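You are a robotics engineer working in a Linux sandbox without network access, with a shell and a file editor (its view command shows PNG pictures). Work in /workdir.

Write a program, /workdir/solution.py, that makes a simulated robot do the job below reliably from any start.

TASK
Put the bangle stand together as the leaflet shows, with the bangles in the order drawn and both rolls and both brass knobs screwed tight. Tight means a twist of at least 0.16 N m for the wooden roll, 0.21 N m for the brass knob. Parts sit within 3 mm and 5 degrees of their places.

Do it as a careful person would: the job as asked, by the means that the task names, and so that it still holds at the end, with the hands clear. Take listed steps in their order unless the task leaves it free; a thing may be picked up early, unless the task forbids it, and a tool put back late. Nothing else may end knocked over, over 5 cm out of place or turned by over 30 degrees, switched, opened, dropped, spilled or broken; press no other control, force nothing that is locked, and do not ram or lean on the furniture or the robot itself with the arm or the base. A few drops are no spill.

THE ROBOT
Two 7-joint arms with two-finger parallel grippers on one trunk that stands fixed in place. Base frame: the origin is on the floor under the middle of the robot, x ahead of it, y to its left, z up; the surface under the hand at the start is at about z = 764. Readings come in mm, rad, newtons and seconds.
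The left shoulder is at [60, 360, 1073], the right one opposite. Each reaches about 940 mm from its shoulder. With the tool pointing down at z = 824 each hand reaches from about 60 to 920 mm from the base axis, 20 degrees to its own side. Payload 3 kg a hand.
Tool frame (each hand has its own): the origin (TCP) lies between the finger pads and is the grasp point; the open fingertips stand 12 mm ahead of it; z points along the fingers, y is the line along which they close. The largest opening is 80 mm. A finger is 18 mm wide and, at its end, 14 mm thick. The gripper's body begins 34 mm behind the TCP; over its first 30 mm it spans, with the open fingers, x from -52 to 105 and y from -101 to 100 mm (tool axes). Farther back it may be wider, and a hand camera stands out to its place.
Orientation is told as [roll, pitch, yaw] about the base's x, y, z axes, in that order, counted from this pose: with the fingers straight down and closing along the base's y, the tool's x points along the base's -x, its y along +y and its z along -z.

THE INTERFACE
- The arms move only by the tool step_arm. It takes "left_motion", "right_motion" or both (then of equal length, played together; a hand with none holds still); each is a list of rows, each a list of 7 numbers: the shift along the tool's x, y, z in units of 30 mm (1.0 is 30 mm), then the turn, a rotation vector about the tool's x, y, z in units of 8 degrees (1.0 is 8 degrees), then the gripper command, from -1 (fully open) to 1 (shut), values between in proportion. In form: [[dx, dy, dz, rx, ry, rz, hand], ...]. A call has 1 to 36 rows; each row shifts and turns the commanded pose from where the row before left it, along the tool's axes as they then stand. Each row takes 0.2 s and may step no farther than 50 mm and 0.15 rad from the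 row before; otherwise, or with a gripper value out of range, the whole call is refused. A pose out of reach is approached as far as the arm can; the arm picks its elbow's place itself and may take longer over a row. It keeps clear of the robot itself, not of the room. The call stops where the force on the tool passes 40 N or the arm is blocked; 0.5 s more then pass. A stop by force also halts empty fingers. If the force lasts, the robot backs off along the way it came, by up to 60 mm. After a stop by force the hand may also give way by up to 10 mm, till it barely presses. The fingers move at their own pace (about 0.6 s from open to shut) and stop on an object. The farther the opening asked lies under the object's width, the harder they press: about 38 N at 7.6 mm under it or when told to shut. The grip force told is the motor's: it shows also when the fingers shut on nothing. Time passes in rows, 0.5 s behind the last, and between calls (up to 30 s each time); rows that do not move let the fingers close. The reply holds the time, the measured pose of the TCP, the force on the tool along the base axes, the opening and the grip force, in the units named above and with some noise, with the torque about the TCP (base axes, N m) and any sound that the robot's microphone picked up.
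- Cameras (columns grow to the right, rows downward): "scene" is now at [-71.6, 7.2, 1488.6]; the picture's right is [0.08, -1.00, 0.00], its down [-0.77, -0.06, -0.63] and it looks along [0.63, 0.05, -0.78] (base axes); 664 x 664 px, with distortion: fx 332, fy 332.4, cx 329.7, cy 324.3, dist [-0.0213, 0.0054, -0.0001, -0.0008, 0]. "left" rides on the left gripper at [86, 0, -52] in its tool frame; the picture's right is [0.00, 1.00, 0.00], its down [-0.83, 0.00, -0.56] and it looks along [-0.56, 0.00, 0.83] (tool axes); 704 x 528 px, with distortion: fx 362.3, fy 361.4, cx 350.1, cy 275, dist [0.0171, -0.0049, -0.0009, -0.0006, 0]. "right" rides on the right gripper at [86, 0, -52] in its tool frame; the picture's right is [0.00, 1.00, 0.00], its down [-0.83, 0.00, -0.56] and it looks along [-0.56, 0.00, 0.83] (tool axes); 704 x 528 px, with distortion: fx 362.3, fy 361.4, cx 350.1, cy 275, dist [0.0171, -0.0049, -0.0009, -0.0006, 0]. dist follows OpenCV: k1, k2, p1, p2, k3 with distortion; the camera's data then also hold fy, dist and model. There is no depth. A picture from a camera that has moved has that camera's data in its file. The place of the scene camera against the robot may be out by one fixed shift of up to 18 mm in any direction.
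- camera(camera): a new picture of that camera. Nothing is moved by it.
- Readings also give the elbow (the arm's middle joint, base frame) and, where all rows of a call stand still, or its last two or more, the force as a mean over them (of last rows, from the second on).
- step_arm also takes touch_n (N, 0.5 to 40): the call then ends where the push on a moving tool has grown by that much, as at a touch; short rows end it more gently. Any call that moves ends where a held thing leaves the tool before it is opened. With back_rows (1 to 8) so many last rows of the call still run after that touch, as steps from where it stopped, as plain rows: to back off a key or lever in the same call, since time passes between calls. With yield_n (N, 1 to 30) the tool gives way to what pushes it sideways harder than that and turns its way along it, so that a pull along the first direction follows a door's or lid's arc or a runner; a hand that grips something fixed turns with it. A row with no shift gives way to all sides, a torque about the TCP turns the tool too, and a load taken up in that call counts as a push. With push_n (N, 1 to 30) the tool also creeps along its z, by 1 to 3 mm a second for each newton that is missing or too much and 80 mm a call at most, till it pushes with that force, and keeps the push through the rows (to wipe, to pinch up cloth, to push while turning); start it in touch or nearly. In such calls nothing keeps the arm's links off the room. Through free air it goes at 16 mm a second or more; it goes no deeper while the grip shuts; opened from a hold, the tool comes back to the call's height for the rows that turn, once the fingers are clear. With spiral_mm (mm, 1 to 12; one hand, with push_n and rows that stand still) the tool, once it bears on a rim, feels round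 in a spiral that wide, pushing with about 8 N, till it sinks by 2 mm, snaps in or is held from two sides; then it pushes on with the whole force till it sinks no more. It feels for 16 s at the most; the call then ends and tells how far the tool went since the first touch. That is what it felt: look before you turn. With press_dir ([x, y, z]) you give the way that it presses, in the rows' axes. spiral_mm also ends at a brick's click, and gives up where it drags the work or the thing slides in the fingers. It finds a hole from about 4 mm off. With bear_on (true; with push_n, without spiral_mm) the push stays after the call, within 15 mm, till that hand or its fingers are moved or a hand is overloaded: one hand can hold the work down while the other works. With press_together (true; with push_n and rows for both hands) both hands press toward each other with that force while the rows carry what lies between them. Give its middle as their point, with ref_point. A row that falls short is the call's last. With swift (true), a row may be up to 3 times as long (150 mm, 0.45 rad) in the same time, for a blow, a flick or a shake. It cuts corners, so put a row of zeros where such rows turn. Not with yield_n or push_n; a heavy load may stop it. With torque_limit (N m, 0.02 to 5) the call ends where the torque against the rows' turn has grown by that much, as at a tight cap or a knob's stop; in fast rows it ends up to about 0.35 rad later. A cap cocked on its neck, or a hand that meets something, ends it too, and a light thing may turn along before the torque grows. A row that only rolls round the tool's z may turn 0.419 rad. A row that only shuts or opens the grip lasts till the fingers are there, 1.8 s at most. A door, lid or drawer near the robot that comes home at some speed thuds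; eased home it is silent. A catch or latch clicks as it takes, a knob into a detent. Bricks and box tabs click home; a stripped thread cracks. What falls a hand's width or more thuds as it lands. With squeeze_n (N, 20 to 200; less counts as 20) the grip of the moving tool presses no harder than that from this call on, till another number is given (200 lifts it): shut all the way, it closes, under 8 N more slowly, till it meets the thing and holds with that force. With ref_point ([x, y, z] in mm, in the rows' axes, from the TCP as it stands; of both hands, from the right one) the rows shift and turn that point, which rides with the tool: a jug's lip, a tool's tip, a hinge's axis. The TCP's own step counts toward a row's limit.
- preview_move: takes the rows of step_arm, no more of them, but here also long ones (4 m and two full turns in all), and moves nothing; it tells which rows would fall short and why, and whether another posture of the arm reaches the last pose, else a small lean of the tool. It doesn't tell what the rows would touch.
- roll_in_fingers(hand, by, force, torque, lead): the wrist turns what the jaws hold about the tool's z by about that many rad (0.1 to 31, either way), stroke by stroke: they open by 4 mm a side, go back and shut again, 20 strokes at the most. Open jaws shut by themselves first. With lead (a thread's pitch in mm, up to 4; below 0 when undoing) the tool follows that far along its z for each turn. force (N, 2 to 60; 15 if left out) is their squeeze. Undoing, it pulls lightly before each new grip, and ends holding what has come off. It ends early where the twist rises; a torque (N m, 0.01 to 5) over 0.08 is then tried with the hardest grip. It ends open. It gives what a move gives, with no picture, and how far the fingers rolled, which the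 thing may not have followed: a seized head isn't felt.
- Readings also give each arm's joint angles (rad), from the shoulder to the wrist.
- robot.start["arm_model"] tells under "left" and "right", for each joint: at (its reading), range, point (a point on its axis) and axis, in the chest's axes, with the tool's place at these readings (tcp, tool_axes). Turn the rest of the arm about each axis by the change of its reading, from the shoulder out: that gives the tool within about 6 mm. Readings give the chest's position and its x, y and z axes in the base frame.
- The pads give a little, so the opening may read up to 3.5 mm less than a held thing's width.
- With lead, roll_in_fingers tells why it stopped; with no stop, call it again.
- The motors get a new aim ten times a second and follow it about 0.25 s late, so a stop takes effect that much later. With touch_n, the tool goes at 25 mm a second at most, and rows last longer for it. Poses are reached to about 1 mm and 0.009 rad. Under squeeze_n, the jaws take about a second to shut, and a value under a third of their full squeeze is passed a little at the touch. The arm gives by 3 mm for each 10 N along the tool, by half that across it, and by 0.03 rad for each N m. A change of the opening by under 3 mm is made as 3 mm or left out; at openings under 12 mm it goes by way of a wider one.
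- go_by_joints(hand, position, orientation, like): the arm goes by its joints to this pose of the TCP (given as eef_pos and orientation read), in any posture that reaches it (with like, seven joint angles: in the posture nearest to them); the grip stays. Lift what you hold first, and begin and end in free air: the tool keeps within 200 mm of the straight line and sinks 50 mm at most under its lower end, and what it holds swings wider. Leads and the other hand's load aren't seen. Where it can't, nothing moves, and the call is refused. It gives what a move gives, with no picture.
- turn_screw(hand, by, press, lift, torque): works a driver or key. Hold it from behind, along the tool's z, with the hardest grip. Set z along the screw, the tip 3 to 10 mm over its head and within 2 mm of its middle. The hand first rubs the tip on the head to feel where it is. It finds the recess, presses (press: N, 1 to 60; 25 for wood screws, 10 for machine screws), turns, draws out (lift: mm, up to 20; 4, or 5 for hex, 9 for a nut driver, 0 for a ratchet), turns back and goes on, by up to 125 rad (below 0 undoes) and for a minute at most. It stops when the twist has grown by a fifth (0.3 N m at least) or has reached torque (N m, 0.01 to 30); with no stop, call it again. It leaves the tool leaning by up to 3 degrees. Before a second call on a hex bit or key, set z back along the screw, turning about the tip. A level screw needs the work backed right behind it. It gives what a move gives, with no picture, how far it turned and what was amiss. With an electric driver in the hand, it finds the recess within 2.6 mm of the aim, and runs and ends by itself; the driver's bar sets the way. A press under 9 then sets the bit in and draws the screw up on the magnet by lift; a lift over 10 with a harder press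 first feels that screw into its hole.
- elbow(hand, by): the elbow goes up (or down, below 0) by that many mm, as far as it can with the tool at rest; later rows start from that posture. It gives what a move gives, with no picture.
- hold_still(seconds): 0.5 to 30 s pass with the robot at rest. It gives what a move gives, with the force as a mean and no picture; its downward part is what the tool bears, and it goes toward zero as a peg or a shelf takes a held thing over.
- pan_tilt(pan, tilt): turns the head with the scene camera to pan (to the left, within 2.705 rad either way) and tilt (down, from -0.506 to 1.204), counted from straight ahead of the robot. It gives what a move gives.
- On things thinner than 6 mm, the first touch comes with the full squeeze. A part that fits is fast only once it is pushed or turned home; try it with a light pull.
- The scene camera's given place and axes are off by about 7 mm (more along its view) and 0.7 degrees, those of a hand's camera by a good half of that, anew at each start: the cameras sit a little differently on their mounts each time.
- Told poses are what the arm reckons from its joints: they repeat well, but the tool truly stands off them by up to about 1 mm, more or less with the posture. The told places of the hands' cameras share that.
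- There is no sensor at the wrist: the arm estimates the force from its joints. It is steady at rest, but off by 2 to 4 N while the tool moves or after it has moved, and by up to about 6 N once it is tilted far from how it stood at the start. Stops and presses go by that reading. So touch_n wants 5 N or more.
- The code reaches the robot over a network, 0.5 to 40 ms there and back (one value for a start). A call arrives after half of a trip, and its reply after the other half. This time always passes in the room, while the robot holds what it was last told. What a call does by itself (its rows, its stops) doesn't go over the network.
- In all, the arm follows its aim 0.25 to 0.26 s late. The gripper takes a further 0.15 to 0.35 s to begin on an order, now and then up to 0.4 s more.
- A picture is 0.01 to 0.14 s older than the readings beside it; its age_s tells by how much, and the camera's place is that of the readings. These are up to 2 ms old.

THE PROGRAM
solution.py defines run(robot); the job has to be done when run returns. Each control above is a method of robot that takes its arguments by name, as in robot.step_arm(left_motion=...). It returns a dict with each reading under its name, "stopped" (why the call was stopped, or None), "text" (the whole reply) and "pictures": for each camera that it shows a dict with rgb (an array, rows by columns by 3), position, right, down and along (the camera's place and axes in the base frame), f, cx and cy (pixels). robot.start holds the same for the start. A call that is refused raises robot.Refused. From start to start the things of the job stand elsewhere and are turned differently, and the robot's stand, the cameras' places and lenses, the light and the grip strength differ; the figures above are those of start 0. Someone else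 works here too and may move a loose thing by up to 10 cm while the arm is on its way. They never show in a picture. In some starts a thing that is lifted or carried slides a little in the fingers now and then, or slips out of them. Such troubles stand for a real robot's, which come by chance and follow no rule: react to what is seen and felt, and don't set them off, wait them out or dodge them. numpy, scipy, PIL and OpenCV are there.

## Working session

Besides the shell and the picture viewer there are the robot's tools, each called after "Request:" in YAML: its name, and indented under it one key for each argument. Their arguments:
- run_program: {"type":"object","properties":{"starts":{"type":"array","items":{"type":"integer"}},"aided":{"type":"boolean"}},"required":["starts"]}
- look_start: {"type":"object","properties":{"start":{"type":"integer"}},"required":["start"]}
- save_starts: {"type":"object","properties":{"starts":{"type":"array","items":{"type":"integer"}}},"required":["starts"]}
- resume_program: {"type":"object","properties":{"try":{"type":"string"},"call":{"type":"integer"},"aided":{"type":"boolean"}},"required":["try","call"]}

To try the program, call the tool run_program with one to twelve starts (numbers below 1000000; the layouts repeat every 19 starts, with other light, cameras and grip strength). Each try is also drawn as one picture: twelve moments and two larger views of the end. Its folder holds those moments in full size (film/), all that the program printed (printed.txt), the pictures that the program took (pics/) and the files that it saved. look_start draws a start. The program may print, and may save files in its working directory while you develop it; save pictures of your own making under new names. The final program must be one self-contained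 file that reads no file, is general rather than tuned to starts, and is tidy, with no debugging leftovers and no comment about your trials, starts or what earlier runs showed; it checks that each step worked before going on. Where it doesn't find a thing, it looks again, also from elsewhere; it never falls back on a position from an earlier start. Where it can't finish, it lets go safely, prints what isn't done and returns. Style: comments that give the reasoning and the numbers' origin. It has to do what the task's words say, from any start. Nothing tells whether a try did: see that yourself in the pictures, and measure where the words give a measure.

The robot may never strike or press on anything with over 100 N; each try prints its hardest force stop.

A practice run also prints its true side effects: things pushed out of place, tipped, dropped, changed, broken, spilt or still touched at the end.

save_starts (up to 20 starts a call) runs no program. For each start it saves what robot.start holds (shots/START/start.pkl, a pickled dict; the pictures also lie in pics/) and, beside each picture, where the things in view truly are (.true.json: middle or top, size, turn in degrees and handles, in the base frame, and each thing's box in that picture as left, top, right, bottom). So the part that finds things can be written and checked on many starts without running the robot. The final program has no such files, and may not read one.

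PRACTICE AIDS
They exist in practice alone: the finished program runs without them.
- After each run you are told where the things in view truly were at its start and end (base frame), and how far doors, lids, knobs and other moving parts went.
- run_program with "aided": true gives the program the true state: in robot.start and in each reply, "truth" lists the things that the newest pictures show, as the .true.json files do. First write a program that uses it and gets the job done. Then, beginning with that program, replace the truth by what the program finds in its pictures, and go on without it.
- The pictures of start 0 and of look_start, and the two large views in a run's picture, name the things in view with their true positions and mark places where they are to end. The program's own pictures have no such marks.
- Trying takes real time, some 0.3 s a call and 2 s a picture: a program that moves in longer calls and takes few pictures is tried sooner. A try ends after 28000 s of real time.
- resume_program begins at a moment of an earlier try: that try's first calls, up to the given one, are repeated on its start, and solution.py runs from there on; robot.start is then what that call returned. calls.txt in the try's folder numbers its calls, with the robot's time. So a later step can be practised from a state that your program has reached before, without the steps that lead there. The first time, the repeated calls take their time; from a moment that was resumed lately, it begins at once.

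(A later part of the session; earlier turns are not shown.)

```bash
cd /workdir/dev; cat g_job.py
```

```text
# ---------------------------------------------------------------- the job

Step = collections.namedtuple('Step', 'name where seat')


def steps_of_leaflet():
    """The leaflet's steps, with each part's seat in the base's frame."""
    sides = {'left': STUD_Y, 'right': -STUD_Y}
    bangles = [('red', 'blue'), ('yellow', 'white'), ('green', 'purple')]
    layers = [(('roll', 'roll'), BASE_HEIGHT)]
    for layer, pair in enumerate(bangles):
        layers.append(([f'{colour} bangle' for colour in pair], BASE_HEIGHT + layer * BANGLE_HEIGHT))
    steps = [Step(name, side, pose((0, sides[side], z))) for names, z in layers for name, side in zip(names, sides)]
    return (steps + [Step('bar', 'top', pose((BASE_HEIGHT + ROLL_BODY) * Z))]
            + [Step('knob', side, pose((0, y, BASE_HEIGHT + ROLL_BODY + BAR_HEIGHT))) for side, y in sides.items()])


def stud_tip(step):
    """How far the stud that a step's part goes on stands over that part's seat."""
    return BASE_HEIGHT + (BASE_STUD if step.name == 'roll' else ROLL_LENGTH) - step.seat[2, 3]


# A held part is carried this far over the stud's tip.
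CLEAR = 18
UPRIGHT, LYING = np.eye(4), on_its_side(0, 0)
# The twists that the task asks for (N m), and what is added for the error of the arm's torque reading.
TIGHT, TWIST_DOUBT = {'roll': 0.16, 'knob': 0.21}, 0.05
# The fingers sink by up to 3 mm under the push; from this height they touch neither stud nor bar.
SCREW_HEIGHT = {'roll': 60.5, 'knob': 17}
# A stroke runs between these rolls of the wrist, which keep 0.65 rad from the last joint's ends.
STROKE = 2.2
# A part sinks on its stud until the threads meet: four turns before it is home for a roll, six for a knob.
PITCH, TURNS = 1.25, {'roll': 4, 'knob': 6}
# From so far to either side of a seat the camera sees the studs past the held part and the fingers.
ASIDE = {'roll': 35, 'bangle': 8, 'bar': 66, 'knob': 30}
# A hole finds its stud from about 2 mm off. After a miss the aim is moved about, in the tool's x and y.
AIMS = [(0, 0, 0), (-1.5, 0, 0), (1.5, 0, 0), (0, 1.5, 0), (0, -1.5, 0)]
# To reach round the bangles on the stand the hand leans 66 degrees, its TCP 6 mm short of the roll's axis.
# From these heights over the base the pads cover the lower two bangles and the upper two, while
# the hand keeps about 3 mm from base, roll and bar.
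PINCHES = [pointing_down((-6, 0, height), np.pi, 66 * DEG) for height in (17, 28)]
STAND_OFF = shifted(PINCHES[0], (-80, 0, 30))
# The pictures measure a bangle's place to about 0.7 mm; this keeps it within the 3 mm allowed.
CENTRED = 2.2


class Job:
    def __init__(self, robot):
        self.robot, self.room = robot, Room()
        self.arms = [Arm(robot, 'left'), Arm(robot, 'right')]
        self.surveys = 0
        # How far the pending part has been screwed.
        self.screwed = 0
        # Where the base stood at first, and a part that was on its way to its seat but is not seen there.
        self.home = self.missed = None

    # ------------------------------------------------------------ moving and looking

    def travel(self, arm, goal):
        self.make_room_for(arm)
        for corner in Planner(self.room, arm.held).way(arm, arm.aim, goal, arm.hold if arm.held else None):
            arm.go(corner)

    def park(self, arm):
        if mismatch(arm.tool, arm.rest)[0] > 20:
            corners = [raised(arm.aim, max(0, arm.rest[2, 3] - arm.aim[2, 3])), arm.rest]
            if self.room.board:
                corners = Planner(self.room).way(arm, arm.aim, arm.rest)
            for corner in corners:
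                arm.go(corner)
            arm.raise_elbow()

    def make_room_for(self, arm):
        self.park(self.arms[self.arms[0] is arm])

    def survey(self):
        """Each hand looks down on its half of the table and ahead to the back, from other places each time."""
        x, y = self.room.board.middle[:2] if self.room.board else (640, -20)
        dx, dy = [(0, 0), (-60, 50), (30, -70)][self.surveys % 3]
        self.surveys += 1
        views = []
        for arm in self.arms:
            self.park(arm)
        for arm in self.arms:
            arm.fingers(80)
            for ahead, aside, pitch in ((x - 55, 215, 34), (min(x + 95, 700), 170, 12)):
                tools = [pointing_down((ahead + dx - back, y + arm.side * (aside + dy), 1080), 0, pitch * DEG)
                         for back in range(0, 250, 10)]
                arm.go(min(tools, key=lambda tool: max(arm.strain(tool), 0.6)))
                views.append(arm.look())
            arm.go(arm.rest)
        if not self.room.take_in(views):
            raise Trouble('the base is not in sight')
        if self.home is None or apart(self.home, self.room.base.frame) > 40:
            self.home = self.room.base.frame

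    def inspect(self, arm, part):
        """Looks at a loose part and its neighbours from just above."""
        view, name, before = arm.look(), part.name, part.frame
        # A lying part may have rolled a little; once it is found, a second fit settles how it lies.
        for shift in (4, 11):
            part.frame = before
            self.room.refine(part, [view], shift, 5)
            if (self.room.refine(part, [view], 3, 4) > (0.6 if part.kind == 'bar' else 0.45)
                    and self.room.name_by_hue(part, [view]) > 0.25 and part.name == name):
                break
        else:
            raise Trouble(f'the {name} is not where it was')
        for other in self.room.loose:
            if other is not part and np.linalg.norm(other.middle - part.middle) < 120:
                before = other.frame
                if not view.inside(view.project(other.cloud)).all() or self.room.refine(other, [view], 3, 3) < 0.5:
                    other.frame = before

    def see_held(self, arm, view, felt=False):
        """Finds how the part lies in the fingers, which leave it free to slide and to swing about their line.

        If it is felt how far the part sticks out, that is left as it is.
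        """
        part, guess, found = arm.held, view.tool @ arm.hold, []
        for slide, swing in ((2.5, 4), (8, 14)):
            shifts = slide, 0.4, 0.05 if felt and slide < 8 else slide
            frame, score = fit(part.shape, guess, [view], (*shifts, 0.7, swing, 0.7), view.tool)
            if part.kind == 'knob' and mismatch(guess, frame)[1] < 5 * DEG:
                # A knob is so round that a swing of a few degrees is as likely an error of the fit.
                frame, score = fit(part.shape, guess, [view], (*shifts, 0.1, 0.1, 0.1), view.tool)
            found.append((frame, score))
            # The wider search is only needed if the part is not plainly where it was.
            if score > 0.45:
                break
        frame, score = max(found, key=lambda each: each[1])
        if score > SEEN:
            arm.hold = inverse(view.tool) @ frame
            view.riding.append((part.shape, frame, 1.5))
        return score > SEEN

    def see_stand(self, view, about=None):
        """Finds the stand anew; it may have been turned clockwise about a stud that was screwed on."""
        best = None, 0
        for angle in [0] if about is None else np.arange(0, -90, -6) * DEG:
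            result = self.room.fit_stand(spun(self.room.base.frame, angle, about), [view], 3.5)
            best = max(best, result, key=lambda each: each[1])
            if best[1] > 0.5 and angle < 0:
                break
        if best[1] < SEEN:
            raise Trouble('the stand is not where it was')
        self.room.move_stand(best[0])

    # ------------------------------------------------------------ fetching a part

    def over_seat(self, arm, part, hold, step):
        """The spin at which the part best goes on its seat, and the cost of that for the arm."""
        seat, back = self.room.base.frame @ step.seat, inverse(hold)

        def cost(spin):
            tool = raised(seat @ pose(turn=spin * Z), stud_tip(step) + CLEAR) @ back
            if part.kind in TIGHT:
                return arm.strain(arm.upright(tool[:3, 3], 0)) + abs(arm.split(tool)[2] - STROKE) / 10
            return arm.strain(tool) + abs(arm.split(tool)[2]) / 20

        return min((cost(spin), spin) for spin in np.arange(0, 360, 180 if part.kind == 'bar' else 5) * DEG)[::-1]

    def plan_direct(self, part, step):
        """A grip in which the part can go straight on to its seat."""
        seat = raised(self.room.base.frame @ step.seat, stud_tip(step) + CLEAR)
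        tcp = seat[:3, 3] + GRIP_HEIGHTS[part.kind][0] * Z
        onward = {arm: 2 * arm.strain(arm.upright(tcp, 0)) for arm in self.arms}
        picks = Planner(self.room, part).picks(self.arms, lambda arm, grip: onward[arm] if grip.fitting else np.inf)
        for _, (arm, grip) in itertools.islice(picks, 8):
            spin, cost = self.over_seat(arm, part, grip.hold, step)
            self.make_room_for(arm)
            hover, goal = raised(grip.tool, HOVER), seat @ pose(turn=spin * Z) @ inverse(grip.hold)
            if cost < np.inf and arm.reaches([hover, grip.tool, hover, goal]):
                return Plan(arm, part, grip)
        return None

    def plan_move(self, part, step, stance):
        """A grip in which the part can be set down at a free spot, upright or lying."""
        planner = Planner(self.room, part)

        def tilt_after(_, grip):
            angle = abs(np.pi - lean(grip.hold) - lean(stance))
            return angle / 2 if angle < 62 * DEG else np.inf

        spots, previews = None, 0
        for _, (arm, grip) in itertools.islice(planner.picks(self.arms, tilt_after), 25):
            spots = spots or planner.spots(self.arms, self.room.base.frame @ step.seat, stance)
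            places = [place for _, place in itertools.islice(planner.places(arm, grip.hold, grip.width, spots), 2)]
            if places and previews < 10:
                self.make_room_for(arm)
                previews += 1
                there = [raised(grip.tool, HOVER), grip.tool, raised(grip.tool, HOVER)]
                if arm.reaches(there) and any(arm.reaches(there + [raised(place, HOVER), place]) for place in places):
                    return Plan(arm, part, grip, stance)
        return None

    def plan_slide(self, part):
        """A way to slide the bar out of a place where the hand is too wide to grip it."""
        planner = Planner(self.room, part)
        for _, shift in itertools.islice(planner.shifts(self.arms), 6):
            for _, (arm, grip) in itertools.islice(planner.presses(self.arms, shift), 2):
                self.make_room_for(arm)
                if arm.reaches([raised(grip.tool, HOVER), grip.tool, shifted(grip.tool, shift)]):
                    return Plan(arm, part, grip, shift=shift)
        return None

    def plans(self, step, begun):
        """Ways to get on with a step, the shortest first (None where there is no such way)."""
        base = self.room.base.frame
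        parts = sorted((part for part in self.room.loose if part.name == step.name),
                       key=lambda part: (part not in begun, part.middle @ base[:3, 1] * -np.sign(step.seat[1, 3])))
        if not parts:
            raise Trouble(f'no {step.name} is in sight')
        for part in parts:
            yield self.plan_direct(part, step)
            yield self.plan_move(part, step, UPRIGHT)
            if lean(part.frame) > 1:
                yield self.plan_move(part, step, LYING)
            if part.kind == 'bar':
                yield self.plan_slide(part)
        # No finger fits beside the part: its neighbours have to go first.
        distances = {other: np.linalg.norm(other.middle - parts[0].middle) for other in self.room.loose}
        for other in sorted(distances, key=distances.get)[1:]:
            if distances[other] < 130 and other not in begun:
                yield self.plan_move(other, step, LYING if 1 < lean(other.frame) < 2 else UPRIGHT)
        # What looks like low clutter may be the cloth's pattern. The hand comes down gently and feels if it is not.
        clutter = self.room.clutter
        doubtful = (np.linalg.norm(clutter[:, :2] - parts[0].middle[:2], axis=1) < 150) & (clutter[:, 2] < TABLE_Z + 70)
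        if doubtful.any():
            self.room.clutter = clutter[~doubtful]
            yield from self.plans(step, begun)

    def fetch(self, step):
        """Gets the step's part straight into a hand that reaches its seat, by way of free spots if need be."""
        inspected, begun = None, []
        for _ in range(14):
            plan = next(filter(None, self.plans(step, begun)), None)
            if not plan:
                raise Trouble(f'no grip fits the {step.name}')
            arm, part, grip, stance, shift = plan
            known = part is inspected and apart(arm.tool, grip.tool) < 40
            if arm.opening != grip.opening:
                arm.fingers(grip.opening)
            self.travel(arm, raised(grip.tool, HOVER))
            if not known:
                self.inspect(arm, part)
                inspected = part
                continue
            if shift is not None:
                self.slide(arm, part, shift)
            else:
                self.take(arm, part, grip)
                if stance is None:
                    return arm
                self.set_down(arm, step, stance)
            inspected, begun = None, begun + [part]
        raise Trouble(f'the {step.name} does not get nearer to its seat')

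    def slide(self, arm, part, shift):
        """Presses on the part and draws it along; the pads hold better on wood than wood on the board."""
        touched = 0 < arm.lower(HOVER + 10) < 14
        if touched:
            arm.play(arm.path(arm.aim, shifted(arm.aim, shift), 5), push_n=8, press_dir=(-arm.aim[2, :3]).tolist())
            part.frame = shifted(part.frame, shift)
        arm.go(raised(arm.tool, HOVER))
        if not touched:
            raise Trouble(f'the fingers did not get onto the {part.name}')

    def take(self, arm, part, grip):
        left = arm.lower(HOVER)
        if 0 < left < 3:
            arm.go(raised(arm.tool, 1.5))
        if left >= 3 or not arm.grip(grip.width):
            arm.fingers(grip.opening)
            arm.go(raised(grip.tool, HOVER))
            raise Trouble(f'the fingers did not get the {part.name}')
        self.room.loose.remove(part)
        arm.held, arm.hold, arm.taken = part, grip.hold, grip
        arm.go(raised(grip.tool, 35))

    def set_down(self, arm, step, stance):
        """Sets the held part down at a free spot or, if there is none or it is blocked, where it came from."""
        part, width = arm.held, arm.taken.width
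        self.see_held(arm, arm.look())
        planner = Planner(self.room, part)
        spots = planner.spots(self.arms, self.room.base.frame @ step.seat, stance)
        places = (tool for _, tool in itertools.islice(planner.places(arm, arm.hold, width, spots), 12))
        tool = next((tool for tool in places if arm.reaches([raised(tool, HOVER), tool])), arm.taken.tool)
< truncated lines 291-385 >
...missed, kind, tip = arm.held, arm.held.kind, stud_tip(step)
        step = step._replace(seat=step.seat @ pose(turn=self.over_seat(arm, arm.held, arm.hold, step)[0] * Z))
        if kind in TIGHT:
            depth, enough = tip, 0.57 * (tip - PITCH * TURNS[kind])
        elif kind == 'bar':
            depth, enough = tip + 4, tip - 4
        else:
            # The palm would meet the stud, so a bangle falls the last 2 to 4 cm, guided by the roll.
            depth = 29 + GRIP_HEIGHTS['bangle'][0]
            enough = depth - 3
        for aim in AIMS:
            self.line_up(arm, step)
            sunk = self.come_down(arm, step, aim, depth)
            if sunk > enough:
                return self.start_thread(arm, step) if kind in TIGHT else self.let_go_on_stand(arm, step)
            arm.go(raised(arm.tool, sunk + CLEAR))
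        raise Trouble(f'the {step.name} does not go onto its stud')

    def start_thread(self, arm, step):
        """Makes the first stroke in the grip that brought the part, about the part's own axis."""
        axis, start = (arm.tool @ arm.hold)[:3, 3], arm.split(arm.tool)[2]
        part, arm.held = arm.held, None
        arm.play([spun(arm.aim, -angle, axis) for angle in np.arange(0.135, start + STROKE, 0.135)], push_n=10)
        self.screwed = start - arm.split(arm.tool)[2]
        arm.held = part
        self.let_go_on_stand(arm, step, PITCH * (TURNS[part.kind] - self.screwed / (2 * np.pi)))

    def see_seated(self, part, seat, view):
        """Finds a part of the stand near its seat. Gives its pose in the seat's frame, or None."""
        seat, others = self.room.base.frame @ seat, self.room.occluders(part)
        guesses, error = [raised(seat, np.clip(part.frame[2, 3] - seat[2, 3], 0, 6))], (1, 1, 2, 0.7, 0.7, 0.5)
        if part.kind == 'bangle':
            # A bangle lies flat on what is under it, but up to 5.5 mm off the axis, where
            # the edges of the one below may be taken for its own.
            guesses = [seat @ pose(off) for off in (0 * X, 3.5 * X, -3.5 * X, 3.5 * Y, -3.5 * Y)]
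            error = 2.5, 2.5, 0.3, 0.1, 0.1, 0.1
        found = []
        for guess in guesses:
            frame, score = fit(part.shape, guess, [view], error, others=others)
            share = self.room.hue_shares(Part(part.kind, frame), [view], others)[part.name]
            # The gleam on other things passes for white, by up to a third.
            if score > SEEN and share > (0.45 if 'white' in part.name else 0.2):
                found.append((score + share, frame))
        if not found:
            return None
        part.frame = max(found, key=lambda each: each[0])[1]
        return inverse(seat) @ part.frame

    def see_pending(self, arm, step):
        """Looks at the pending part, if need be also from either side. Gives its pose in its seat's frame."""
        part, start = self.room.pending, arm.aim
        for aside in (0, 30, -30):
            if aside:
                arm.go(raised(start, 30))
                arm.go(raised(start, 30) @ pose(aside * Y))
            view = arm.look()
            self.see_stand(view, part.frame[:3, 3] if part.kind in TIGHT else None)
            place = self.see_seated(part, step.seat, view)
            if place is not None:
                if aside:
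                    arm.go(raised(start, 30))
                    arm.go(start)
                return place
        self.room.built.remove(part)
        self.missed, self.room.pending = part, None
        raise Trouble(f'the {part.name} is not on its seat')

    def arm_for(self, place):
        """The arm that is at a place already, or else the one that reaches it more easily."""
        return min(self.arms, key=lambda arm: arm.strain(arm.upright(place, 0)) - (apart(arm.tool, pose(place)) < 30))

    # ------------------------------------------------------------ screwing

    def stroke(self, arm, kind):
        """Turns the gripped part as far as the wrist goes, slowly near the thread's end, and opens the fingers.

        If it met resistance, gives the torque reading of the open hand, else None. That reading drifts
        as the arm moves, so the twist has to be counted from a zero taken in the same pose.
        """
        start, stop = arm.split(arm.tool)[2], None
        fast = min(start + STROKE, 2 * np.pi * TURNS[kind] - 0.6 - self.screwed)
        if fast > 0.1:
            stop = arm.play(arm.rolled(fast, 0.41), push_n=15, torque_limit=0.3)
        for _ in range(4):
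            left = arm.split(arm.tool)[2] + STROKE
            if not stop and left > 0.3:
                stop = arm.play(arm.rolled(min(left, 1.4), 0.04), push_n=18, torque_limit=0.3)
        self.screwed += start - arm.split(arm.tool)[2]
        arm.release(WIDTH[kind])
        if not stop:
            return None
        arm.wait()
        return arm.torque

    def twist(self, arm, kind, zero):
        """Twists the gripped part against its stop, a little at a time, and gives the most that it took.

        The hand presses the stand onto the board, where friction holds it up to about 0.6 N m.
        Beyond that the whole stand turns along, so the thread cannot be stripped.
        """
        readings = [zero]
        while len(readings) < 9 and readings[-1] - zero < TIGHT[kind] + 3 * TWIST_DOUBT:
            arm.play(arm.rolled(0.03, 1) * 4, push_n=20)
            self.screwed += 0.03
            readings.append(arm.torque)
        arm.release(WIDTH[kind])
        arm.wait()
        return max(readings[1:]) - (zero + arm.torque) / 2

    def tighten(self, step):
        """Screws the pending part home, stroke by stroke, looking at it before each new grip."""
        part, twists, zero = self.room.pending, [], None
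        width, grip_height = WIDTH[part.kind], SCREW_HEIGHT[part.kind]
        arm = self.arm_for(part.frame[:3, 3] + grip_height * Z)
        if apart(arm.tool, part.frame) > 8:
            arm.fingers(opening_for(width))
            self.travel(arm, arm.upright(part.frame[:3, 3] + (grip_height + 50) * Z, STROKE))
        for _ in range(30):
            # A single reading may be out by 0.2 N m, so it takes two twists to call the part tight.
            tight = sum(twist >= TIGHT[part.kind] + TWIST_DOUBT for twist in twists) > 1
            roll = arm.split(arm.tool)[2]
            arm.go(arm.upright([*arm.tool[:2, 3], max(arm.tool[2, 3], part.frame[2, 3] + grip_height + 10)], roll))
            if not tight and zero is None and roll < STROKE - 0.3:
                arm.play(arm.rolled(roll - STROKE, 0.41))
            place = self.see_pending(arm, step)
            if tight:
                if place[2, 3] > 2.5:
                    raise Trouble(f'the {part.name} is stuck above its seat')
                print(f'The {step.where} {part.name} took twists of', *np.round(twists, 2), 'N m.')
                return
            arm.go(arm.upright(part.frame[:3, 3] + (grip_height - min(place[2, 3], 0)) * Z, arm.split(arm.tool)[2]))
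            if not arm.grip(width):
                arm.release(width)
                raise Trouble(f'the fingers did not get the {part.name} on its stud')
            if zero is not None:
                twists, zero = twists + [self.twist(arm, part.kind, zero)], None
                continue
            # The strokes make the stand creep; drawing it back bit by bit keeps it in its place.
            back, before = (self.home @ step.seat - part.frame)[:3, 3] * [1, 1, 0], self.screwed
            if np.linalg.norm(back) > 5:
                arm.play([shifted(arm.aim, 4 * unit(back))])
            zero = self.stroke(arm, part.kind)
            if self.screwed - before > 1.5:
                # A part that turns a quarter turn farther was not home, whatever it took before.
                twists = []
        raise Trouble(f'the {part.name} does not get tight')

    # ------------------------------------------------------------ centring the bangles

    def plan_pinches(self, seat):
        """Two ways to reach round the bangles over a seat, about at right angles: (arm, turn of the seat), or None."""
        room, options = self.room, []
        others = np.vstack([room.clutter] + [part.cloud for part in (room.leaflet, *room.loose) if part])
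        # The angles count from the robot's side toward the stand's end; below 15 the palm would meet the other roll.
        for angle, arm in itertools.product(np.arange(15, 136, 7.5), self.arms):
            turn = pose(turn=-np.sign(seat[1, 3]) * angle * DEG * Z)
            tools = [room.base.frame @ seat @ turn @ each for each in (STAND_OFF, *PINCHES)]
            clearance = min(box_distance(apply(inverse(tool), others), hand_boxes(80)) for tool in tools)
            cost = max(map(arm.strain, tools)) + ramp(-clearance, -3, 0) + 0.1 * (apart(arm.tool, tools[0]) > 200)
            if cost < np.inf and clearance > -3:
                options.append((cost, angle, arm, turn))
        pairs = [(a[0] + b[0] + abs(b[1] - a[1] - 90) / 8, (a[2:], b[2:]))
                 for a, b in itertools.combinations(options, 2) if 65 < b[1] - a[1] < 100]
        return min(pairs, key=lambda each: each[0])[1] if pairs else None

    def pinch(self, arm, seat, layers):
        """Closes the fingers to just over the bangles' width, which centres them along the fingers' line.

        The lower ones come first, as they take the upper ones along. Gives a view of the result.
        """
        # Coming from its rest, the arm does not wind its shoulder up between two such poses.
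        self.park(arm)
        arm.fingers(80)
        self.travel(arm, self.room.base.frame @ seat @ STAND_OFF)
        self.see_stand(arm.look())
        frame = self.room.base.frame @ seat
        near = frame @ shifted(PINCHES[0], (-32, 0, 6))
        arm.go(near)
        stop = arm.play(arm.path(near, frame @ PINCHES[0], 4), touch_n=8)
        for tool in [] if stop else PINCHES[:layers - 1 or 1]:
            arm.settle(frame @ tool)
            arm.fingers(2 * BANGLE_RADIUS)
            arm.fingers(80)
        arm.go(shifted(arm.tool, -32 * frame[:3, 0]))
        arm.go(frame @ STAND_OFF)
        if stop:
            raise Trouble('the fingers did not get round the bangles')
        view = arm.look()
        self.see_stand(view)
        return view

    def centre(self, side):
        """Centres the bangles on one roll by a pinch from two sides, and checks it on the top one."""
        stack = [(part, step.seat) for part, step in zip(self.room.built, steps_of_leaflet())
                 if part.kind == 'bangle' and step.where == side]
        for _ in range(3):
            pinches = self.plan_pinches(stack[0][1])
            if not pinches:
                raise Trouble(f'no arm reaches round the {side} bangles')
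            for arm, turn in pinches:
                view = self.pinch(arm, stack[0][1] @ turn, len(stack))
            for part, seat in stack:
                part.frame = self.room.base.frame @ seat
            place = self.see_seated(*stack[-1], view)
            if place is not None and np.hypot(*place[:2, 3]) < CENTRED:
                return
        raise Trouble(f'the {side} bangles do not come to the middle')

    # ------------------------------------------------------------ the whole

    def do(self, step):
        if step.name == 'centring of the bangles':
            return self.centre(step.where)
        if not self.room.pending:
            self.put_on(step)
        part = self.room.pending
        if part.kind in TIGHT:
            self.tighten(step)
        else:
            above = (self.room.base.frame @ step.seat)[:3, 3] + (stud_tip(step) + CLEAR + 5) * Z
            arm = self.arm_for(above)
            self.travel(arm, pose([*arm.tool[:2, 3], above[2]], arm.tool[:3, :3])
                        if apart(arm.tool, pose(above)) < 25 else arm.upright(above, 0))
            place = self.see_pending(arm, step)
            if place[2, 3] > 2.5:
                raise Trouble(f'the {part.name} is stuck above its seat')
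            # The next bangle needs a rim to lie on. If loose parts are in the hand's way, this is left for the end.
            if part.kind == 'bangle' and np.hypot(*place[:2, 3]) > CENTRED and self.plan_pinches(step.seat):
                self.centre(step.where)
        part.frame, self.room.pending = self.room.base.frame @ step.seat, None

    def empty_hands(self, step):
        for arm in self.arms:
            if arm.held:
                upright = (arm.tool @ arm.hold)[2, 2] > 0.7 or arm.held.kind in ('bangle', 'bar')
                self.set_down(arm, step, UPRIGHT if upright else LYING)
            elif arm.gap > arm.opening + 2:
                arm.fingers(80)

    def start_afresh(self, steps):
        """Empties the hands and finds everything anew."""
        self.empty_hands(steps[0])
        self.survey()
        part, self.missed = self.missed, None
        if part:
            # A part that lies nowhere else may be on its seat after all, so it is looked for there next.
            part.frame = self.room.base.frame @ steps[0].seat
            self.room.loose = [other for other in self.room.loose
                               if apart(other.frame, part.frame) > 10 or self.room.hangs(other)]
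            needed = sum(step.name == part.name for step in steps)
            if sum(other.name == part.name for other in self.room.loose) < needed:
                self.room.built.append(part)
                self.room.pending = part

    def leave(self, steps):
        """Sets down what is still in a hand and takes the hands out of the way."""
        try:
            if steps:
                self.empty_hands(steps[0])
        except Trouble as trouble:
            print(f'Letting go where the hand is, as {trouble}.')
        for arm in self.arms:
            try:
                if arm.held:
                    arm.lower(arm.tool[2, 3] - TABLE_Z)
                    arm.release(arm.taken.width)
                    arm.go(raised(arm.tool, HOVER))
                self.park(arm)
            except Trouble as trouble:
                print(f'The {arm.name} hand is not at rest, as {trouble}.')

    def run(self):
        steps, failures, fresh = steps_of_leaflet(), 0, False
        # Screwing the knobs on jolts the stand, which shifts the loose bangles on it.
        steps += [Step('centring of the bangles', step.where, step.seat) for step in steps[-2:]]
        while steps and failures < 7:
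            try:
                if not fresh:
                    self.start_afresh(steps)
                    fresh = True
                self.do(steps[0])
                steps, failures = steps[1:], 0
            except Trouble as trouble:
                print(f'Trying again, as {trouble}.')
                failures, fresh = failures + 1, False
        self.leave(steps)
        if steps:
            print('Not done:', ', '.join(f'{step.where} {step.name}' for step in steps))


def run(robot):
    Job(robot).run()
```

```bash
cd /workdir/dev; cat e_arm.py; cat z_dev.py; cat build.sh; cat resume.txt
```

```text
# ---------------------------------------------------------------- the arms

DOWN = pose(turn=np.diag([-1, 1, -1]))


def pointing_down(position, yaw=0, pitch=0):
    """A pose of the tool. At yaw 0 its camera is on the robot's side; pitch raises the camera."""
    return pose(position, yaw * Z) @ pose(turn=pitch * Y) @ DOWN


def ramp(value, start, end):
    """A cost that is 0 up to the start and 1 at the end."""
    return max(0, (value - start) / (end - start)) ** 2


def opening_for(width):
    return min(80, width + 11)


class Trouble(Exception):
    """A step did not work as it should."""


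class Arm:
    def __init__(self, robot, name):
        self.robot, self.name = robot, name
        self.side = 1 if name == 'left' else -1
        self.shoulder = np.array([60, 360 * self.side, 1073])
        self.rest = pointing_down((330, 480 * self.side, 1080))
        self.read(robot.start)
        # Rows count from the commanded pose, which is not told; the aim keeps track of it.
        self.aim, self.opening = self.tool, 80
        self.mount = None
        # The part in the fingers, its pose in the tool's frame, and the grip that took it.
        self.held = self.hold = self.taken = None

    def read(self, reply):
        turn = Rotation.from_euler('xyz', reply[f'{self.name}_orientation']).as_matrix()
        self.tool = pose(reply[f'{self.name}_eef_pos'], turn) @ DOWN
        self.gap = reply[f'{self.name}_finger_gap']
        self.squeeze = reply[f'{self.name}_gripper_force']
        self.torque = reply[f'{self.name}_torque'][2]

    def split(self, tool):
        """A pose's swing from straight down, its yaw, and the wrist's roll from the middle of its range."""
        swing = np.arccos(np.clip(-tool[2, 2], -1, 1)) * unit(np.cross(-Z, tool[:3, 2]))
        yaw = heading(pose(turn=-swing)[:3, :3] @ tool[:3, 1]) - np.pi / 2
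        outward = unit((tool[:3, 3] - self.shoulder) * [1, 1, 0])
        # The last joint turns 2.86 rad either way from 45 degrees; a swing to the side uses some of that.
        middle = heading(outward) - self.side * 45 * DEG - 1.2 * swing @ outward
        return swing, middle + wrapped(yaw - middle), wrapped(yaw - middle)

    def upright(self, position, roll):
        """The pose straight down with the wrist rolled that far from the middle of its range."""
        return pointing_down(position, roll - self.split(pointing_down(position))[2])

    def strain(self, tool):
        """How awkward a pose is: 0 is easy, about 1 is near a limit. The lengths are the arm model's."""
        upper, fore, offset, hand = 327, 393, 88, 207
        z = tool[:3, 2]
        reach = tool[:3, 3] - hand * z - self.shoulder
        wrist = reach - offset * unit(reach - (reach @ z) * z)
        length = np.linalg.norm(wrist)
        if not 220 < length < 713:
            return np.inf
        # With the elbow up the forearm slopes down; the wrist bends back from it by 0.57 rad at most.
        slope = (np.arcsin(-wrist[2] / length) + 12 * DEG
                 + np.arccos((length ** 2 + fore ** 2 - upper ** 2) / (2 * length * fore)))
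        back = slope - np.arctan2(-z[2], z @ unit(wrist * [1, 1, 0]))
        roll = abs(self.split(tool)[2])
        if back > 0.5 or roll > 2.7:
            return np.inf
        return ramp(length, 640, 713) + ramp(back, -0.25, 0.4) + ramp(roll, 1.0, 2.7)

    def path(self, start, goal, step=40, turn=0.14):
        """Poses along the straight line to the goal, turning the way that the wrist allows."""
        a, b = [np.r_[tool[:3, 3], swing, yaw] for tool in (start, goal) for swing, yaw, _ in [self.split(tool)]]
        angle = np.hypot(np.linalg.norm((b - a)[3:6]), (b - a)[6])
        # Swing and yaw can add up to a little more than their hypotenuse, so the rows keep a reserve.
        if np.linalg.norm(a[3:6]) + np.linalg.norm(b[3:6]) > 0.1:
            angle *= 1.25
        count = int(max(np.linalg.norm((b - a)[:3]) / step, angle / turn)) + 1
        return [pose(v[:3], v[3:6]) @ pointing_down((0, 0, 0), v[6]) for v in np.linspace(a, b, count + 1)[1:]]

    def rows(self, poses):
        steps = [inverse(a) @ b for a, b in zip([self.aim, *poses], poses)]
        return {f'{self.name}_motion': [
            np.r_[step[:3, 3] / 30, rotation_vector(step) / (8 * DEG), 1 - self.opening / 40].round(6).tolist()
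            for step in steps]}

    def reaches(self, corners):
        """Asks the robot whether the arm can go from where it is through these poses."""
        poses = [each for a, b in zip([self.aim, *corners], corners) for each in self.path(a, b, 500, 0.8)]
        try:
            return 'fall short' not in self.robot.preview_move(**self.rows(poses))['text']
        except self.robot.Refused:
            return False

    def play(self, poses, **options):
        """Moves through the poses, one to a row. Gives the reason if the robot stopped early."""
        for first in range(0, len(poses), 36):
            batch = poses[first:first + 36]
            try:
                reply = self.robot.step_arm(**self.rows(batch), **options)
            except self.robot.Refused as refusal:
                raise Trouble(f'a move was refused ({refusal})')
            self.read(reply)
            self.aim = self.tool if reply['stopped'] or 'push_n' in options else batch[-1]
            # The squeeze drops for a moment when a part slides; only empty fingers get to the opening asked.
            if self.held and self.gap < self.opening + 2:
                lost, self.held = self.held, None
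                raise Trouble(f'the {lost.name} slipped out of the fingers')
            if reply['stopped']:
                return reply['stopped']
        return None

    def go(self, goal):
        """Moves through free air."""
        for _ in range(3):
            stop = self.play(self.path(self.aim, goal, 30 if self.held else 45))
            if stop:
                raise Trouble(f'the {self.name} arm was stopped on its way ({stop})')
            distance, angle = mismatch(self.tool, goal)
            if distance < 2 and angle < 0.015:
                return
            self.aim = self.tool
        if distance > 6 or angle > 0.05:
            raise Trouble(f'the {self.name} arm fell short of a pose')

    def settle(self, goal):
        """Goes to a near pose and adds what is still missing to the aim, as the joints stick by about 1 mm."""
        self.go(goal)
        for _ in range(4):
            distance, angle = mismatch(self.tool, goal)
            if apart(self.tool, goal) < 0.5 and distance < 1.2 and angle < 0.008:
                return
            # The joints jump a little as they come free, so two thirds of the error are enough.
            missing = inverse(self.tool) @ goal
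            self.play(self.path(self.aim, self.aim @ pose(0.65 * missing[:3, 3], 0.65 * rotation_vector(missing))))

    def lower(self, by):
        """Goes straight down, slowly, and stops at a touch. Gives the way that was left."""
        goal = raised(self.aim, -by)
        stop = self.play(self.path(self.aim, goal, 4), touch_n=8)
        return self.tool[2, 3] - goal[2, 3] if stop else 0

    def fingers(self, opening):
        self.opening = opening
        self.play([self.aim])

    def wait(self):
        self.play([self.aim] * 4)

    def holds(self, width):
        return self.squeeze > 4 and -4.5 < self.gap - width < 3

    def grip(self, width):
        """Closes the fingers with their full force; tells whether they have a thing of that width."""
        self.fingers(max(0, width - 12))
        if not self.holds(width):
            self.wait()
        return self.holds(width)

    def release(self, width):
        self.held = None
        self.fingers(opening_for(width))

    def raise_elbow(self):
        """Over many moves the elbow drifts to the side, until the shoulder's joints run out of range."""
        try:
            self.read(self.robot.elbow(hand=self.name, by=200))
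        except self.robot.Refused:
            return
        self.aim = self.tool

    def rolled(self, angle, step):
        """Poses that roll the tool about its own z: clockwise, seen from behind, for an angle above 0."""
        return [self.aim @ pose(turn=each * Z) for each in np.linspace(0, angle, int(abs(angle) / step) + 2)[1:]]

    def look(self):
        """A picture from the hand's camera, taken when the arm has come to rest."""
        self.play([self.aim])
        picture = self.robot.camera(camera=self.name)['pictures'][self.name]
        if self.mount is None:
            mount, score = true_mount(View(self.name, picture, self.tool @ CAMERA_MOUNT, self.tool, self.gap))
            if score < 0.55:
                raise Trouble(f'the {self.name} camera does not make out its fingers')
            self.mount = mount
        return View(self.name, picture, self.tool @ self.mount, self.tool, self.gap)


# ---- development hooks
import sys, os, pickle, re, time, traceback, builtins
LOG=open('log.txt','w'); STATE=dict(truth=[],t=0,n=0,calls=0,t0=time.time())
def log(*a): builtins.print(f"[{STATE['calls']} {STATE['t']:.0f}]",*a,file=LOG,flush=True)
def print(*a): builtins.print(*a); log('PRINT',*a); STATE['troubles']=STATE.get('troubles',0)+str(a[0]).startswith('Trying')
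def r1(v,n=1): return np.round(np.array(v,float),n).tolist()
def truth_of(name,near):
    ts=[t for t in STATE['truth'] or [] if t['name'].endswith(name)]
    return min(ts,key=lambda t:np.linalg.norm(np.subtract(t['centre'],near))) if ts else None
def vs(name,shape,frame):
    c=apply(frame,shape.middle); t=truth_of(name,c)
    return f"{name}@{r1(c)} lean{lean(frame)/DEG:.1f}"+(f" err{r1(c-t['centre'])} tilt{t['tilt']} yaw{t['yaw']}" if t else '')
def tool_s(arm,T=None):
    T=arm.tool if T is None else T; sw,yaw,roll=arm.split(T); return f"{arm.name[0]}{r1(T[:3,3])} sw{r1(sw[:2]/DEG,0)} roll{roll:.2f}"
class Spy:
    def __init__(s,r): s.r=r; s.start=r.start; s.Refused=r.Refused
    def __getattr__(s,k):
        def f(**kw):
            if STATE['calls']>STATE.get('limit',1500) or STATE.get('troubles',0)>=STATE.get('most',9): log('LIMIT'); sys.exit('limit')
            t0=time.time(); rep=getattr(s.r,k)(**kw); STATE['calls']+=1
            if rep.get('truth') is not None: STATE['truth']=rep['truth']
            STATE['t']=rep.get('time_s',STATE['t'])
            if k=='preview_move':
                if 'fall short' in rep['text']: log('  preview',rep['text'][:170])
            elif k=='elbow': log('   elbow',kw['hand'],rep[kw['hand']+'_eef_pos'],rep[kw['hand']+'_elbow'],r1(rep[kw['hand']+'_joint angles']),rep['stopped'],rep['text'][-200:].replace('\n','|'))
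            elif k=='step_arm':
                h='left' if 'left_motion' in kw else 'right'; o={a:b for a,b in kw.items() if 'motion' not in a}; rows=np.array(kw[h+'_motion'])
                extra=[l[:160] for l in rep['text'].split('\n') if not any(l.startswith(x) for x in ('left_','right_','chest','head','time_s','left joints','right joints','stopped'))]
                log('   .',h[0],len(rows),f"{time.time()-t0:.0f}s",o or '',rep[h+'_eef_pos'],'F',rep[h+'_wrist_force'],'Tz',rep[h+'_torque'][2],'g',rep[h+'_finger_gap'],rep[h+'_gripper_force'],'q',r1(rep[h+'_joint angles']),(rep['stopped'] or '')[:150],extra or '')
            return rep
        return f
def wrap(cls,name,before=None,after=None):
    f=getattr(cls,name)
    def g(*a,**k):
        if before: before(*a,**k)
        r=f(*a,**k)
        if after: after(r,*a,**k)
        return r
    setattr(cls,name,g)
_fit=fit; NAMES={}
_ss=stand_shape
def stand_shape(kinds):
    s=_ss(kinds); NAMES[id(s)]='+'.join(kinds); return s
def fit(shape,guess,views,error,*a,**k):
    r=_fit(shape,guess,views,error,*a,**k)
    if len(views)<=2 and not STATE.get('quiet'):
        n=[n for n,s in SHAPES.items() if s is shape]; tag=NAMES.get(id(shape),'')
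        n=n or ['base']*bool(tag)
        if n: shape=SHAPES[n[0]]; log(f"    fit{len(views)} {tag} {r[1]:.2f} moved{r1(apply(r[0],shape.middle)-apply(guess,shape.middle))} {mismatch(guess,r[0])[1]/DEG:.1f}deg",vs(n[0],shape,r[0]),f"hd{heading(r[0][:3,1])/DEG-90:.1f}" if n[0] in('base','bar') else '')
    return r
def saved(v,arm):
    STATE['n']+=1; log('  look',STATE['n'],tool_s(arm)); j=STATE['job']; r=j.room
    pickle.dump(dict(hand=v.hand,pic=v.lens,camera=v.camera,tool=v.tool,gap=v.gap,truth=STATE['truth'],held=arm.held and (arm.held.kind,arm.hold),hue=r.board_hue,clutter=np.float32(r.clutter),
        board=r.board and r.board.frame,leaflet=r.leaflet and r.leaflet.frame,base=r.base and r.base.frame,built=[(p.kind,p.name,p.frame) for p in r.built],loose=[(p.kind,p.name,p.frame) for p in r.loose]),open(f"v{STATE['n']:03}.pkl",'wb'))
wrap(Arm,'look',after=saved)
def took(ok,room,views):
    STATE['quiet']=False; log('SURVEY',ok,f"real {time.time()-STATE['t0']:.0f}",' | '.join(f"{p.name} {r1(p.middle,0)} L{lean(p.frame)/DEG:.0f}" for p in room.things()))
wrap(Room,'take_in',before=lambda *a:STATE.update(quiet=True),after=took)
wrap(Job,'do',before=lambda j,s:log('STEP',s.name,s.where,f"real {time.time()-STATE['t0']:.0f}"),after=lambda r,j,s:log('DONE',' | '.join(vs(p.name,p.shape,p.frame) for p in (j.room.base,j.room.built[-1]))))
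wrap(Job,'plan_direct',after=lambda r,j,p,s:log(' direct',p.name,r1(p.middle,0),r and tool_s(r.arm,r.grip.tool)))
wrap(Job,'plan_move',after=lambda r,j,p,s,st:log(' move',p.name,r1(p.middle,0),'upright' if st is UPRIGHT else 'lying',r and tool_s(r.arm,r.grip.tool),r and r.grip[2:4]))
wrap(Job,'plan_slide',after=lambda r,j,p:log(' slide',r1(p.middle,0),r and tool_s(r.arm,r.grip.tool),r and r1(r.shift)))
wrap(Job,'set_down',after=lambda r,j,a,*_:log(' SETDOWN',tool_s(a),vs(j.room.loose[-1].name,j.room.loose[-1].shape,j.room.loose[-1].frame)))
wrap(Job,'see_held',after=lambda r,j,a,v,*_:log('  held',r,'tcp',r1(inverse(a.hold)[:3,3]),f"tilt{180-lean(a.hold)/DEG:.1f}"))
wrap(Job,'come_down',after=lambda r,j,a,s,aim,d:log(' CAMEDOWN',f"sunk {r:.1f}",'aim',aim[:2],'xy',r1((inverse(j.seated(a,s))@a.tool)[:2,3]),vs(a.held.name,a.held.shape,a.tool@a.hold),'|',vs('roll' if s.name!='roll' else 'base',SHAPES['roll' if s.name!='roll' else 'base'],j.room.base.frame@pose((0,s.seat[1,3] or 58,20)) if s.name!='roll' else j.room.base.frame)))
wrap(Job,'feel_tip',before=lambda j,a,s:STATE.update(hz=a.hold[2,3]),after=lambda r,j,a,s:log(' FELT',f"{a.hold[2,3]-STATE['hz']:.1f}"))
wrap(Job,'see_pending',after=lambda r,j,a,s:log(' ONSTAND',s.name,r1(r[:3,3]),f"lean{lean(r)/DEG:.1f} screwed{j.screwed:.2f}"))
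def seated(r,j,p,seat,v):
    if p.kind!='bangle': return
    t=truth_of(p.name,p.middle); ro=truth_of('roll',p.middle)
    log('  SEATED',p.name,r if r is None else r1(r[:3,3]),'true',t and ro and r1(j.room.base.frame[:2,:2].T@np.subtract(t['centre'],ro['centre'])[:2]))
wrap(Job,'see_seated',after=seated)
wrap(Job,'plan_pinches',after=lambda r,j,s:log(' PINCHPLAN',[(a.name,round(heading(t[:3,0])/DEG)) for a,t in r or []]))
def stand_truth():
    T=STATE['truth'] or []; rs=[t for t in T if t['name'].endswith('roll') and t['tilt']<20 and 830<t['centre'][2]<850]; out=[f"{t['name'][-4:]}{t['centre'][:2]}"+f"t{t['tilt']}"*bool(t['tilt']) for t in rs]
    for t in T:
        if t['name'].endswith(' bangle') and t['centre'][2]>795 and rs:
            r=min(rs,key=lambda r:np.linalg.norm(np.subtract(r['centre'],t['centre']))); out.append(f"{t['name'][:3]}{np.subtract(t['centre'],r['centre'])[:2].astype(int).tolist()}"+f"t{t['tilt']}"*bool(t['tilt']))
    return ' '.join(out).replace('.0','').replace(', ',',')
wrap(Job,'pinch',after=lambda r,j,*a:log(' PINCHED',stand_truth()))
wrap(Job,'twist',after=lambda r,j,a,k,z:log(' TWIST',f'{r:.2f} zero {z}'))
def resume(j):
    d,n,k,lim=open('/workdir/dev/resume.txt').read().split(); r=j.room; STATE['limit']=int(lim)
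    for i in range(1,int(n)+1):
        e=pickle.load(open(f'/workdir/runs/{d}/v{i:03}.pkl','rb')); j.arms[e['hand']=='right'].mount=inverse(e['tool'])@e['camera']
    r.board_hue,r.clutter=e['hue'],e['clutter']; r.board,r.leaflet,r.base=[Part(x,e[x]) for x in('board','leaflet','base')]
    for l in('built','loose'):
        for kk,nn,f in e[l]:
            p=Part(kk,f); p.name=nn; getattr(r,l).append(p)
    for a in j.arms: a.opening=round(a.gap)
    st=steps_of_leaflet(); u,_,vt=np.linalg.svd(r.base.frame[:3,:3]); r.base.frame[:3,:3]=u@vt; j.home=r.base.frame
    for p,s in zip(r.built,st): p.frame=r.base.frame@s.seat
    if len(r.built)>int(k): r.pending=r.built[-1]
    do,afresh=Job.do,Job.start_afresh; skip=[(s.name,s.where) for s in st[:int(k)]]
    Job.do=lambda j,s:None if (s.name,s.where) in skip else STATE.__setitem__('go',1) or do(j,s)
    Job.start_afresh=lambda j,s:afresh(j,s) if STATE.get('go') else None
def run(robot):
    j=STATE['job']=Job(Spy(robot))
    if robot.start['time_s']>1: resume(j)
    try: j.run()
    except Exception: log(traceback.format_exc()); raise
    log('END',f"real {time.time()-STATE['t0']:.0f}")
#!/bin/sh
cd /workdir/dev
cat a_geo.py b_shapes.py c_fit.py d_see.py e_arm.py f_plan.py g_job.py "$@" > ../solution.py
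python3 -m py_compile ../solution.py && python3 -m pyflakes ../solution.py 2>/dev/null; rm -rf ../__pycache__
026_start268 63 5 900
```

```bash
cd /workdir/dev; sed -n 1,140p b_shapes.py; ls /workdir/runs/026_start268 | head -20; sed -n 820,945p /workdir/runs/026_start268/calls.txt | cut -c1-200
```

```text
# ---------------------------------------------------------------- the kit and the hand
# All sizes were measured in close pictures. A part's frame lies in the middle of its underside,
# z up as it sits in the finished stand, y along the base or the bar.

TABLE_Z = 764
BOARD_HALF, BOARD_HEIGHT = (170, 380), 9
BASE_HALF, BASE_CORNER, BASE_HEIGHT = (52, 110), 26, 20
BASE_STUD, STUD_Y, STUD_RADIUS, TIP_RADIUS = 12, 58, 4.1, 3.1
ROLL_RADIUS, ROLL_BODY, ROLL_LENGTH = 21, 66, 89
BANGLE_RADIUS, BANGLE_HEIGHT = 30, 14
BAR_HALF, BAR_HEIGHT = (16, 82), 12
KNOB_RADIUS, KNOB_BAND, KNOB_HEIGHT = 14, 11.3, 21
LEAFLET_SLANT = pose(Z, 27 * DEG * Y)


def stud(z0, z1, y=0):
    return turned([(STUD_RADIUS, z0), (STUD_RADIUS, z1 - 2), (TIP_RADIUS, z1)], y=y, sides=16)


SHAPES = {
    # The board's short edges count three times, as its grain looks much like the long ones.
    'board': Shape([np.vstack([outline(*BOARD_HALF, z) for z in (0, BOARD_HEIGHT)])],
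                   [outline(*BOARD_HALF, BOARD_HEIGHT)[i:i + 2] for i in (0, 2, 0, 2)]),
    'base': Shape([np.vstack([outline(BASE_HALF[0] - cut, BASE_HALF[1] - cut, z, BASE_CORNER - cut)
                              for cut, z in [(1, 0), (0, 1), (0, BASE_HEIGHT - 2.7), (2.7, BASE_HEIGHT)]])]
                  + [stud(BASE_HEIGHT, BASE_HEIGHT + BASE_STUD, y) for y in (STUD_Y, -STUD_Y)],
                  [circle(TIP_RADIUS, BASE_HEIGHT + BASE_STUD, y=y) for y in (STUD_Y, -STUD_Y)]),
    'roll': Shape([turned([(ROLL_RADIUS, 0), (ROLL_RADIUS, ROLL_BODY - 4), (17, ROLL_BODY)]),
                   stud(ROLL_BODY, ROLL_LENGTH)],
                  [circle(ROLL_RADIUS, z) for z in (0, 14, ROLL_BODY - 4)]
                  + [circle(5, 0), circle(17, ROLL_BODY), circle(TIP_RADIUS, ROLL_LENGTH)]),
    'stud': Shape([stud(ROLL_BODY, ROLL_LENGTH)], [circle(TIP_RADIUS, ROLL_LENGTH)]),
    'bangle': Shape([turned([(28.4, 0), (29.3, 0.9), (29.3, BANGLE_HEIGHT - 0.9), (28.4, BANGLE_HEIGHT)])],
                    [circle(26.6, z) for z in (0.4, BANGLE_HEIGHT - 0.4)], bore=(26.6, BANGLE_HEIGHT - 0.4)),
    'bar': Shape([np.vstack([outline(*BAR_HALF, z) for z in (0, BAR_HEIGHT)])],
                 [outline(*BAR_HALF, BAR_HEIGHT)] + [circle(5.2, BAR_HEIGHT, y=y) for y in (STUD_Y, -STUD_Y)]),
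    'knob': Shape([turned([(KNOB_RADIUS, 0)] + [(KNOB_RADIUS * np.cos(a), KNOB_BAND + 10 * np.sin(a))
                                                 for a in np.linspace(0, 1.5, 9)], sides=32)],
                  [circle(KNOB_RADIUS, KNOB_BAND), circle(KNOB_RADIUS, 0), circle(4.5, 0)]),
    # The leaflet (A3) leans back by 27 degrees; its lines are the frames of its lower pictures.
    'leaflet': Shape([apply(LEAFLET_SLANT, box((0, 2), (-210, 210), (3, 297)))],
                     [apply(LEAFLET_SLANT, line) for line in
                      [[(0, y, 10), (0, y, 187)] for y in (-200, -67, 67, 200)]
                      + [[(0, -200, z), (0, 200, z)] for z in (10, 99, 187)]]),
}


@functools.lru_cache
def stand_shape(kinds):
    """Some of base, rolls (the left one first) and bar, on their seats, as one thing."""
    seats = {'base': [(0, 0, 0)], 'roll': [(0, y, BASE_HEIGHT) for y in (STUD_Y, -STUD_Y)],
             'bar': [(0, 0, BASE_HEIGHT + ROLL_BODY)]}
    placed = [(SHAPES[kind], seats[kind].pop(0)) for kind in kinds]
    return Shape([solid + seat for shape, seat in placed for solid in shape.solids],
                 [line + seat for shape, seat in placed for line in shape.lines])


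def mirrored(pieces, gap):
    """Both fingers' pieces, given for one finger with y counted from the face of its pad."""
    return [(piece + gap / 2 * Y) * [1, side, 1] for piece in pieces for side in (1, -1)]


FINGER = [box((-9, 9), (0, 14), (-8, 12)),
          np.vstack([box((-9, 9), (6, 16), (-8,)), box((-11, 11), (10, 27), (-37,))])]

# The fingers' sharp edges as the hand's camera sees them, from which its true place is found.
FINGER_EDGES = [np.array(line, float) for line in (
    [(9, 0, 10.3), (9, 14.45, 10.3), (9, 14.45, -5)], [(9, 9.35, 10.3), (9, 9.35, -5)],
    [(9, 8.2, -5), (-8, 8.2, -5), (-8, 1, -5)], [(9, 16.45, -6), (9, 26.7, -21)])]
CAMERA_MOUNT = pose([86.4, 0, -52.4], -34.25 * DEG * Y) @ pose(turn=90 * DEG * Z)


@functools.lru_cache
def hand_boxes(gap):
    """The corners of boxes round the fingers and, with 3 mm to spare, the body, cable box, camera and wrist."""
    fingers = [box((-9, 9), (0, 14.5), (-8, 12)), box((-10, 10), (2, 21), (-15, -8)),
               box((-11, 11), (6, 27), (-34, -15))]
    return np.array(mirrored(fingers, gap) + [
        box((-24, 24), (-104, 104), (-108, -31)), box((-55, -21), (-28, 28), (-108, -44)),
        box((21, 111), (-27, 27), (-93, -51)), box((-53, 53), (-53, 53), (-270, -108))])
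calls.txt
film
film.png
log.txt
pics
printed.txt
solution.py
v001.pkl
v002.pkl
v003.pkl
v004.pkl
v005.pkl
v006.pkl
v007.pkl
v008.pkl
v009.pkl
v010.pkl
v011.pkl
v012.pkl
v013.pkl
820 1104.9 s step_arm
821 1105.6 s step_arm
822 1108.3 s step_arm
823 1109.1 s step_arm
824 1109.1 s camera
825 1110.6 s step_arm
826 1111.7 s step_arm
827 1116.0 s step_arm
828 1119.2 s step_arm
829 1121.2 s step_arm
830 1121.9 s step_arm
831 1122.6 s step_arm
832 1125.4 s step_arm
833 1126.1 s step_arm
834 1126.2 s camera
835 1127.8 s step_arm
836 1128.9 s step_arm
837 1129.6 s step_arm
838 1132.8 s step_arm
839 1133.8 s step_arm
840 1135.1 s step_arm
841 1136.0 s step_arm
842 1136.7 s step_arm
843 1136.8 s camera
844 1138.2 s step_arm
845 1139.3 s step_arm
846 1140.7 s step_arm
847 1142.0 s step_arm
848 1143.4 s step_arm
849 1144.7 s step_arm
850 1146.0 s step_arm
851 1147.4 s step_arm
852 1148.7 s step_arm
853 1150.0 s step_arm
854 1152.0 s step_arm
855 1153.3 s step_arm
856 1154.1 s step_arm
857 1154.8 s step_arm
858 1155.8 s step_arm
859 1156.5 s step_arm
860 1156.5 s camera
861 1158.1 s step_arm
862 1159.1 s step_arm
863 1159.8 s step_arm
864 1161.8 s step_arm
865 1162.9 s step_arm
866 1164.2 s step_arm
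867 1165.0 s step_arm
868 1165.7 s step_arm
869 1165.8 s camera
870 1167.2 s step_arm
871 1168.4 s step_arm
872 1169.7 s step_arm
873 1171.1 s step_arm
874 1172.4 s step_arm
875 1173.7 s step_arm
876 1175.1 s step_arm
877 1176.4 s step_arm
878 1177.8 s step_arm
879 1179.1 s step_arm
880 1181.1 s step_arm
881 1182.4 s step_arm
882 1183.2 s step_arm
883 1184.0 s step_arm
884 1185.0 s step_arm
885 1185.7 s step_arm
886 1185.8 s camera
887 1187.4 s step_arm
888 1188.5 s step_arm
889 1189.3 s step_arm
890 1199.4 s step_arm
891 1200.6 s step_arm
892 1201.9 s step_arm
893 1202.7 s step_arm
894 1203.4 s step_arm
895 1203.4 s camera
896 1204.8 s step_arm
897 1205.9 s step_arm
898 1207.3 s step_arm
899 1208.6 s step_arm
900 1210.1 s step_arm
901 1211.4 s step_arm
902 1212.7 s step_arm
903 1214.1 s step_arm
904 1215.4 s step_arm
905 1216.8 s step_arm
906 1218.1 s step_arm
907 1219.4 s step_arm
908 1220.2 s step_arm
909 1220.9 s step_arm
910 1222.3 s step_arm
911 1223.0 s step_arm
912 1223.0 s camera
913 1224.6 s step_arm
914 1225.7 s step_arm
915 1226.5 s step_arm
916 1229.5 s step_arm
917 1230.7 s step_arm
918 1232.0 s step_arm
919 1232.7 s step_arm
920 1233.5 s step_arm
921 1233.5 s camera
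922 1235.0 s step_arm
923 1235.7 s step_arm
924 1236.5 s step_arm
925 1236.5 s camera
926 1237.8 s step_arm
927 1238.5 s step_arm
928 1239.3 s step_arm
929 1240.4 s step_arm
930 1241.8 s step_arm
931 1243.1 s step_arm
932 1244.7 s step_arm
933 1246.0 s step_arm
934 1246.7 s step_arm
935 1247.5 s step_arm
936 1248.2 s step_arm
937 1248.2 s camera
938 1249.9 s step_arm
939 1253.2 s step_arm
940 1253.9 s step_arm
941 1255.2 s elbow
942 1255.2 s preview_move
943 1256.4 s step_arm
944 1259.9 s step_arm
945 1261.4 s step_arm
```

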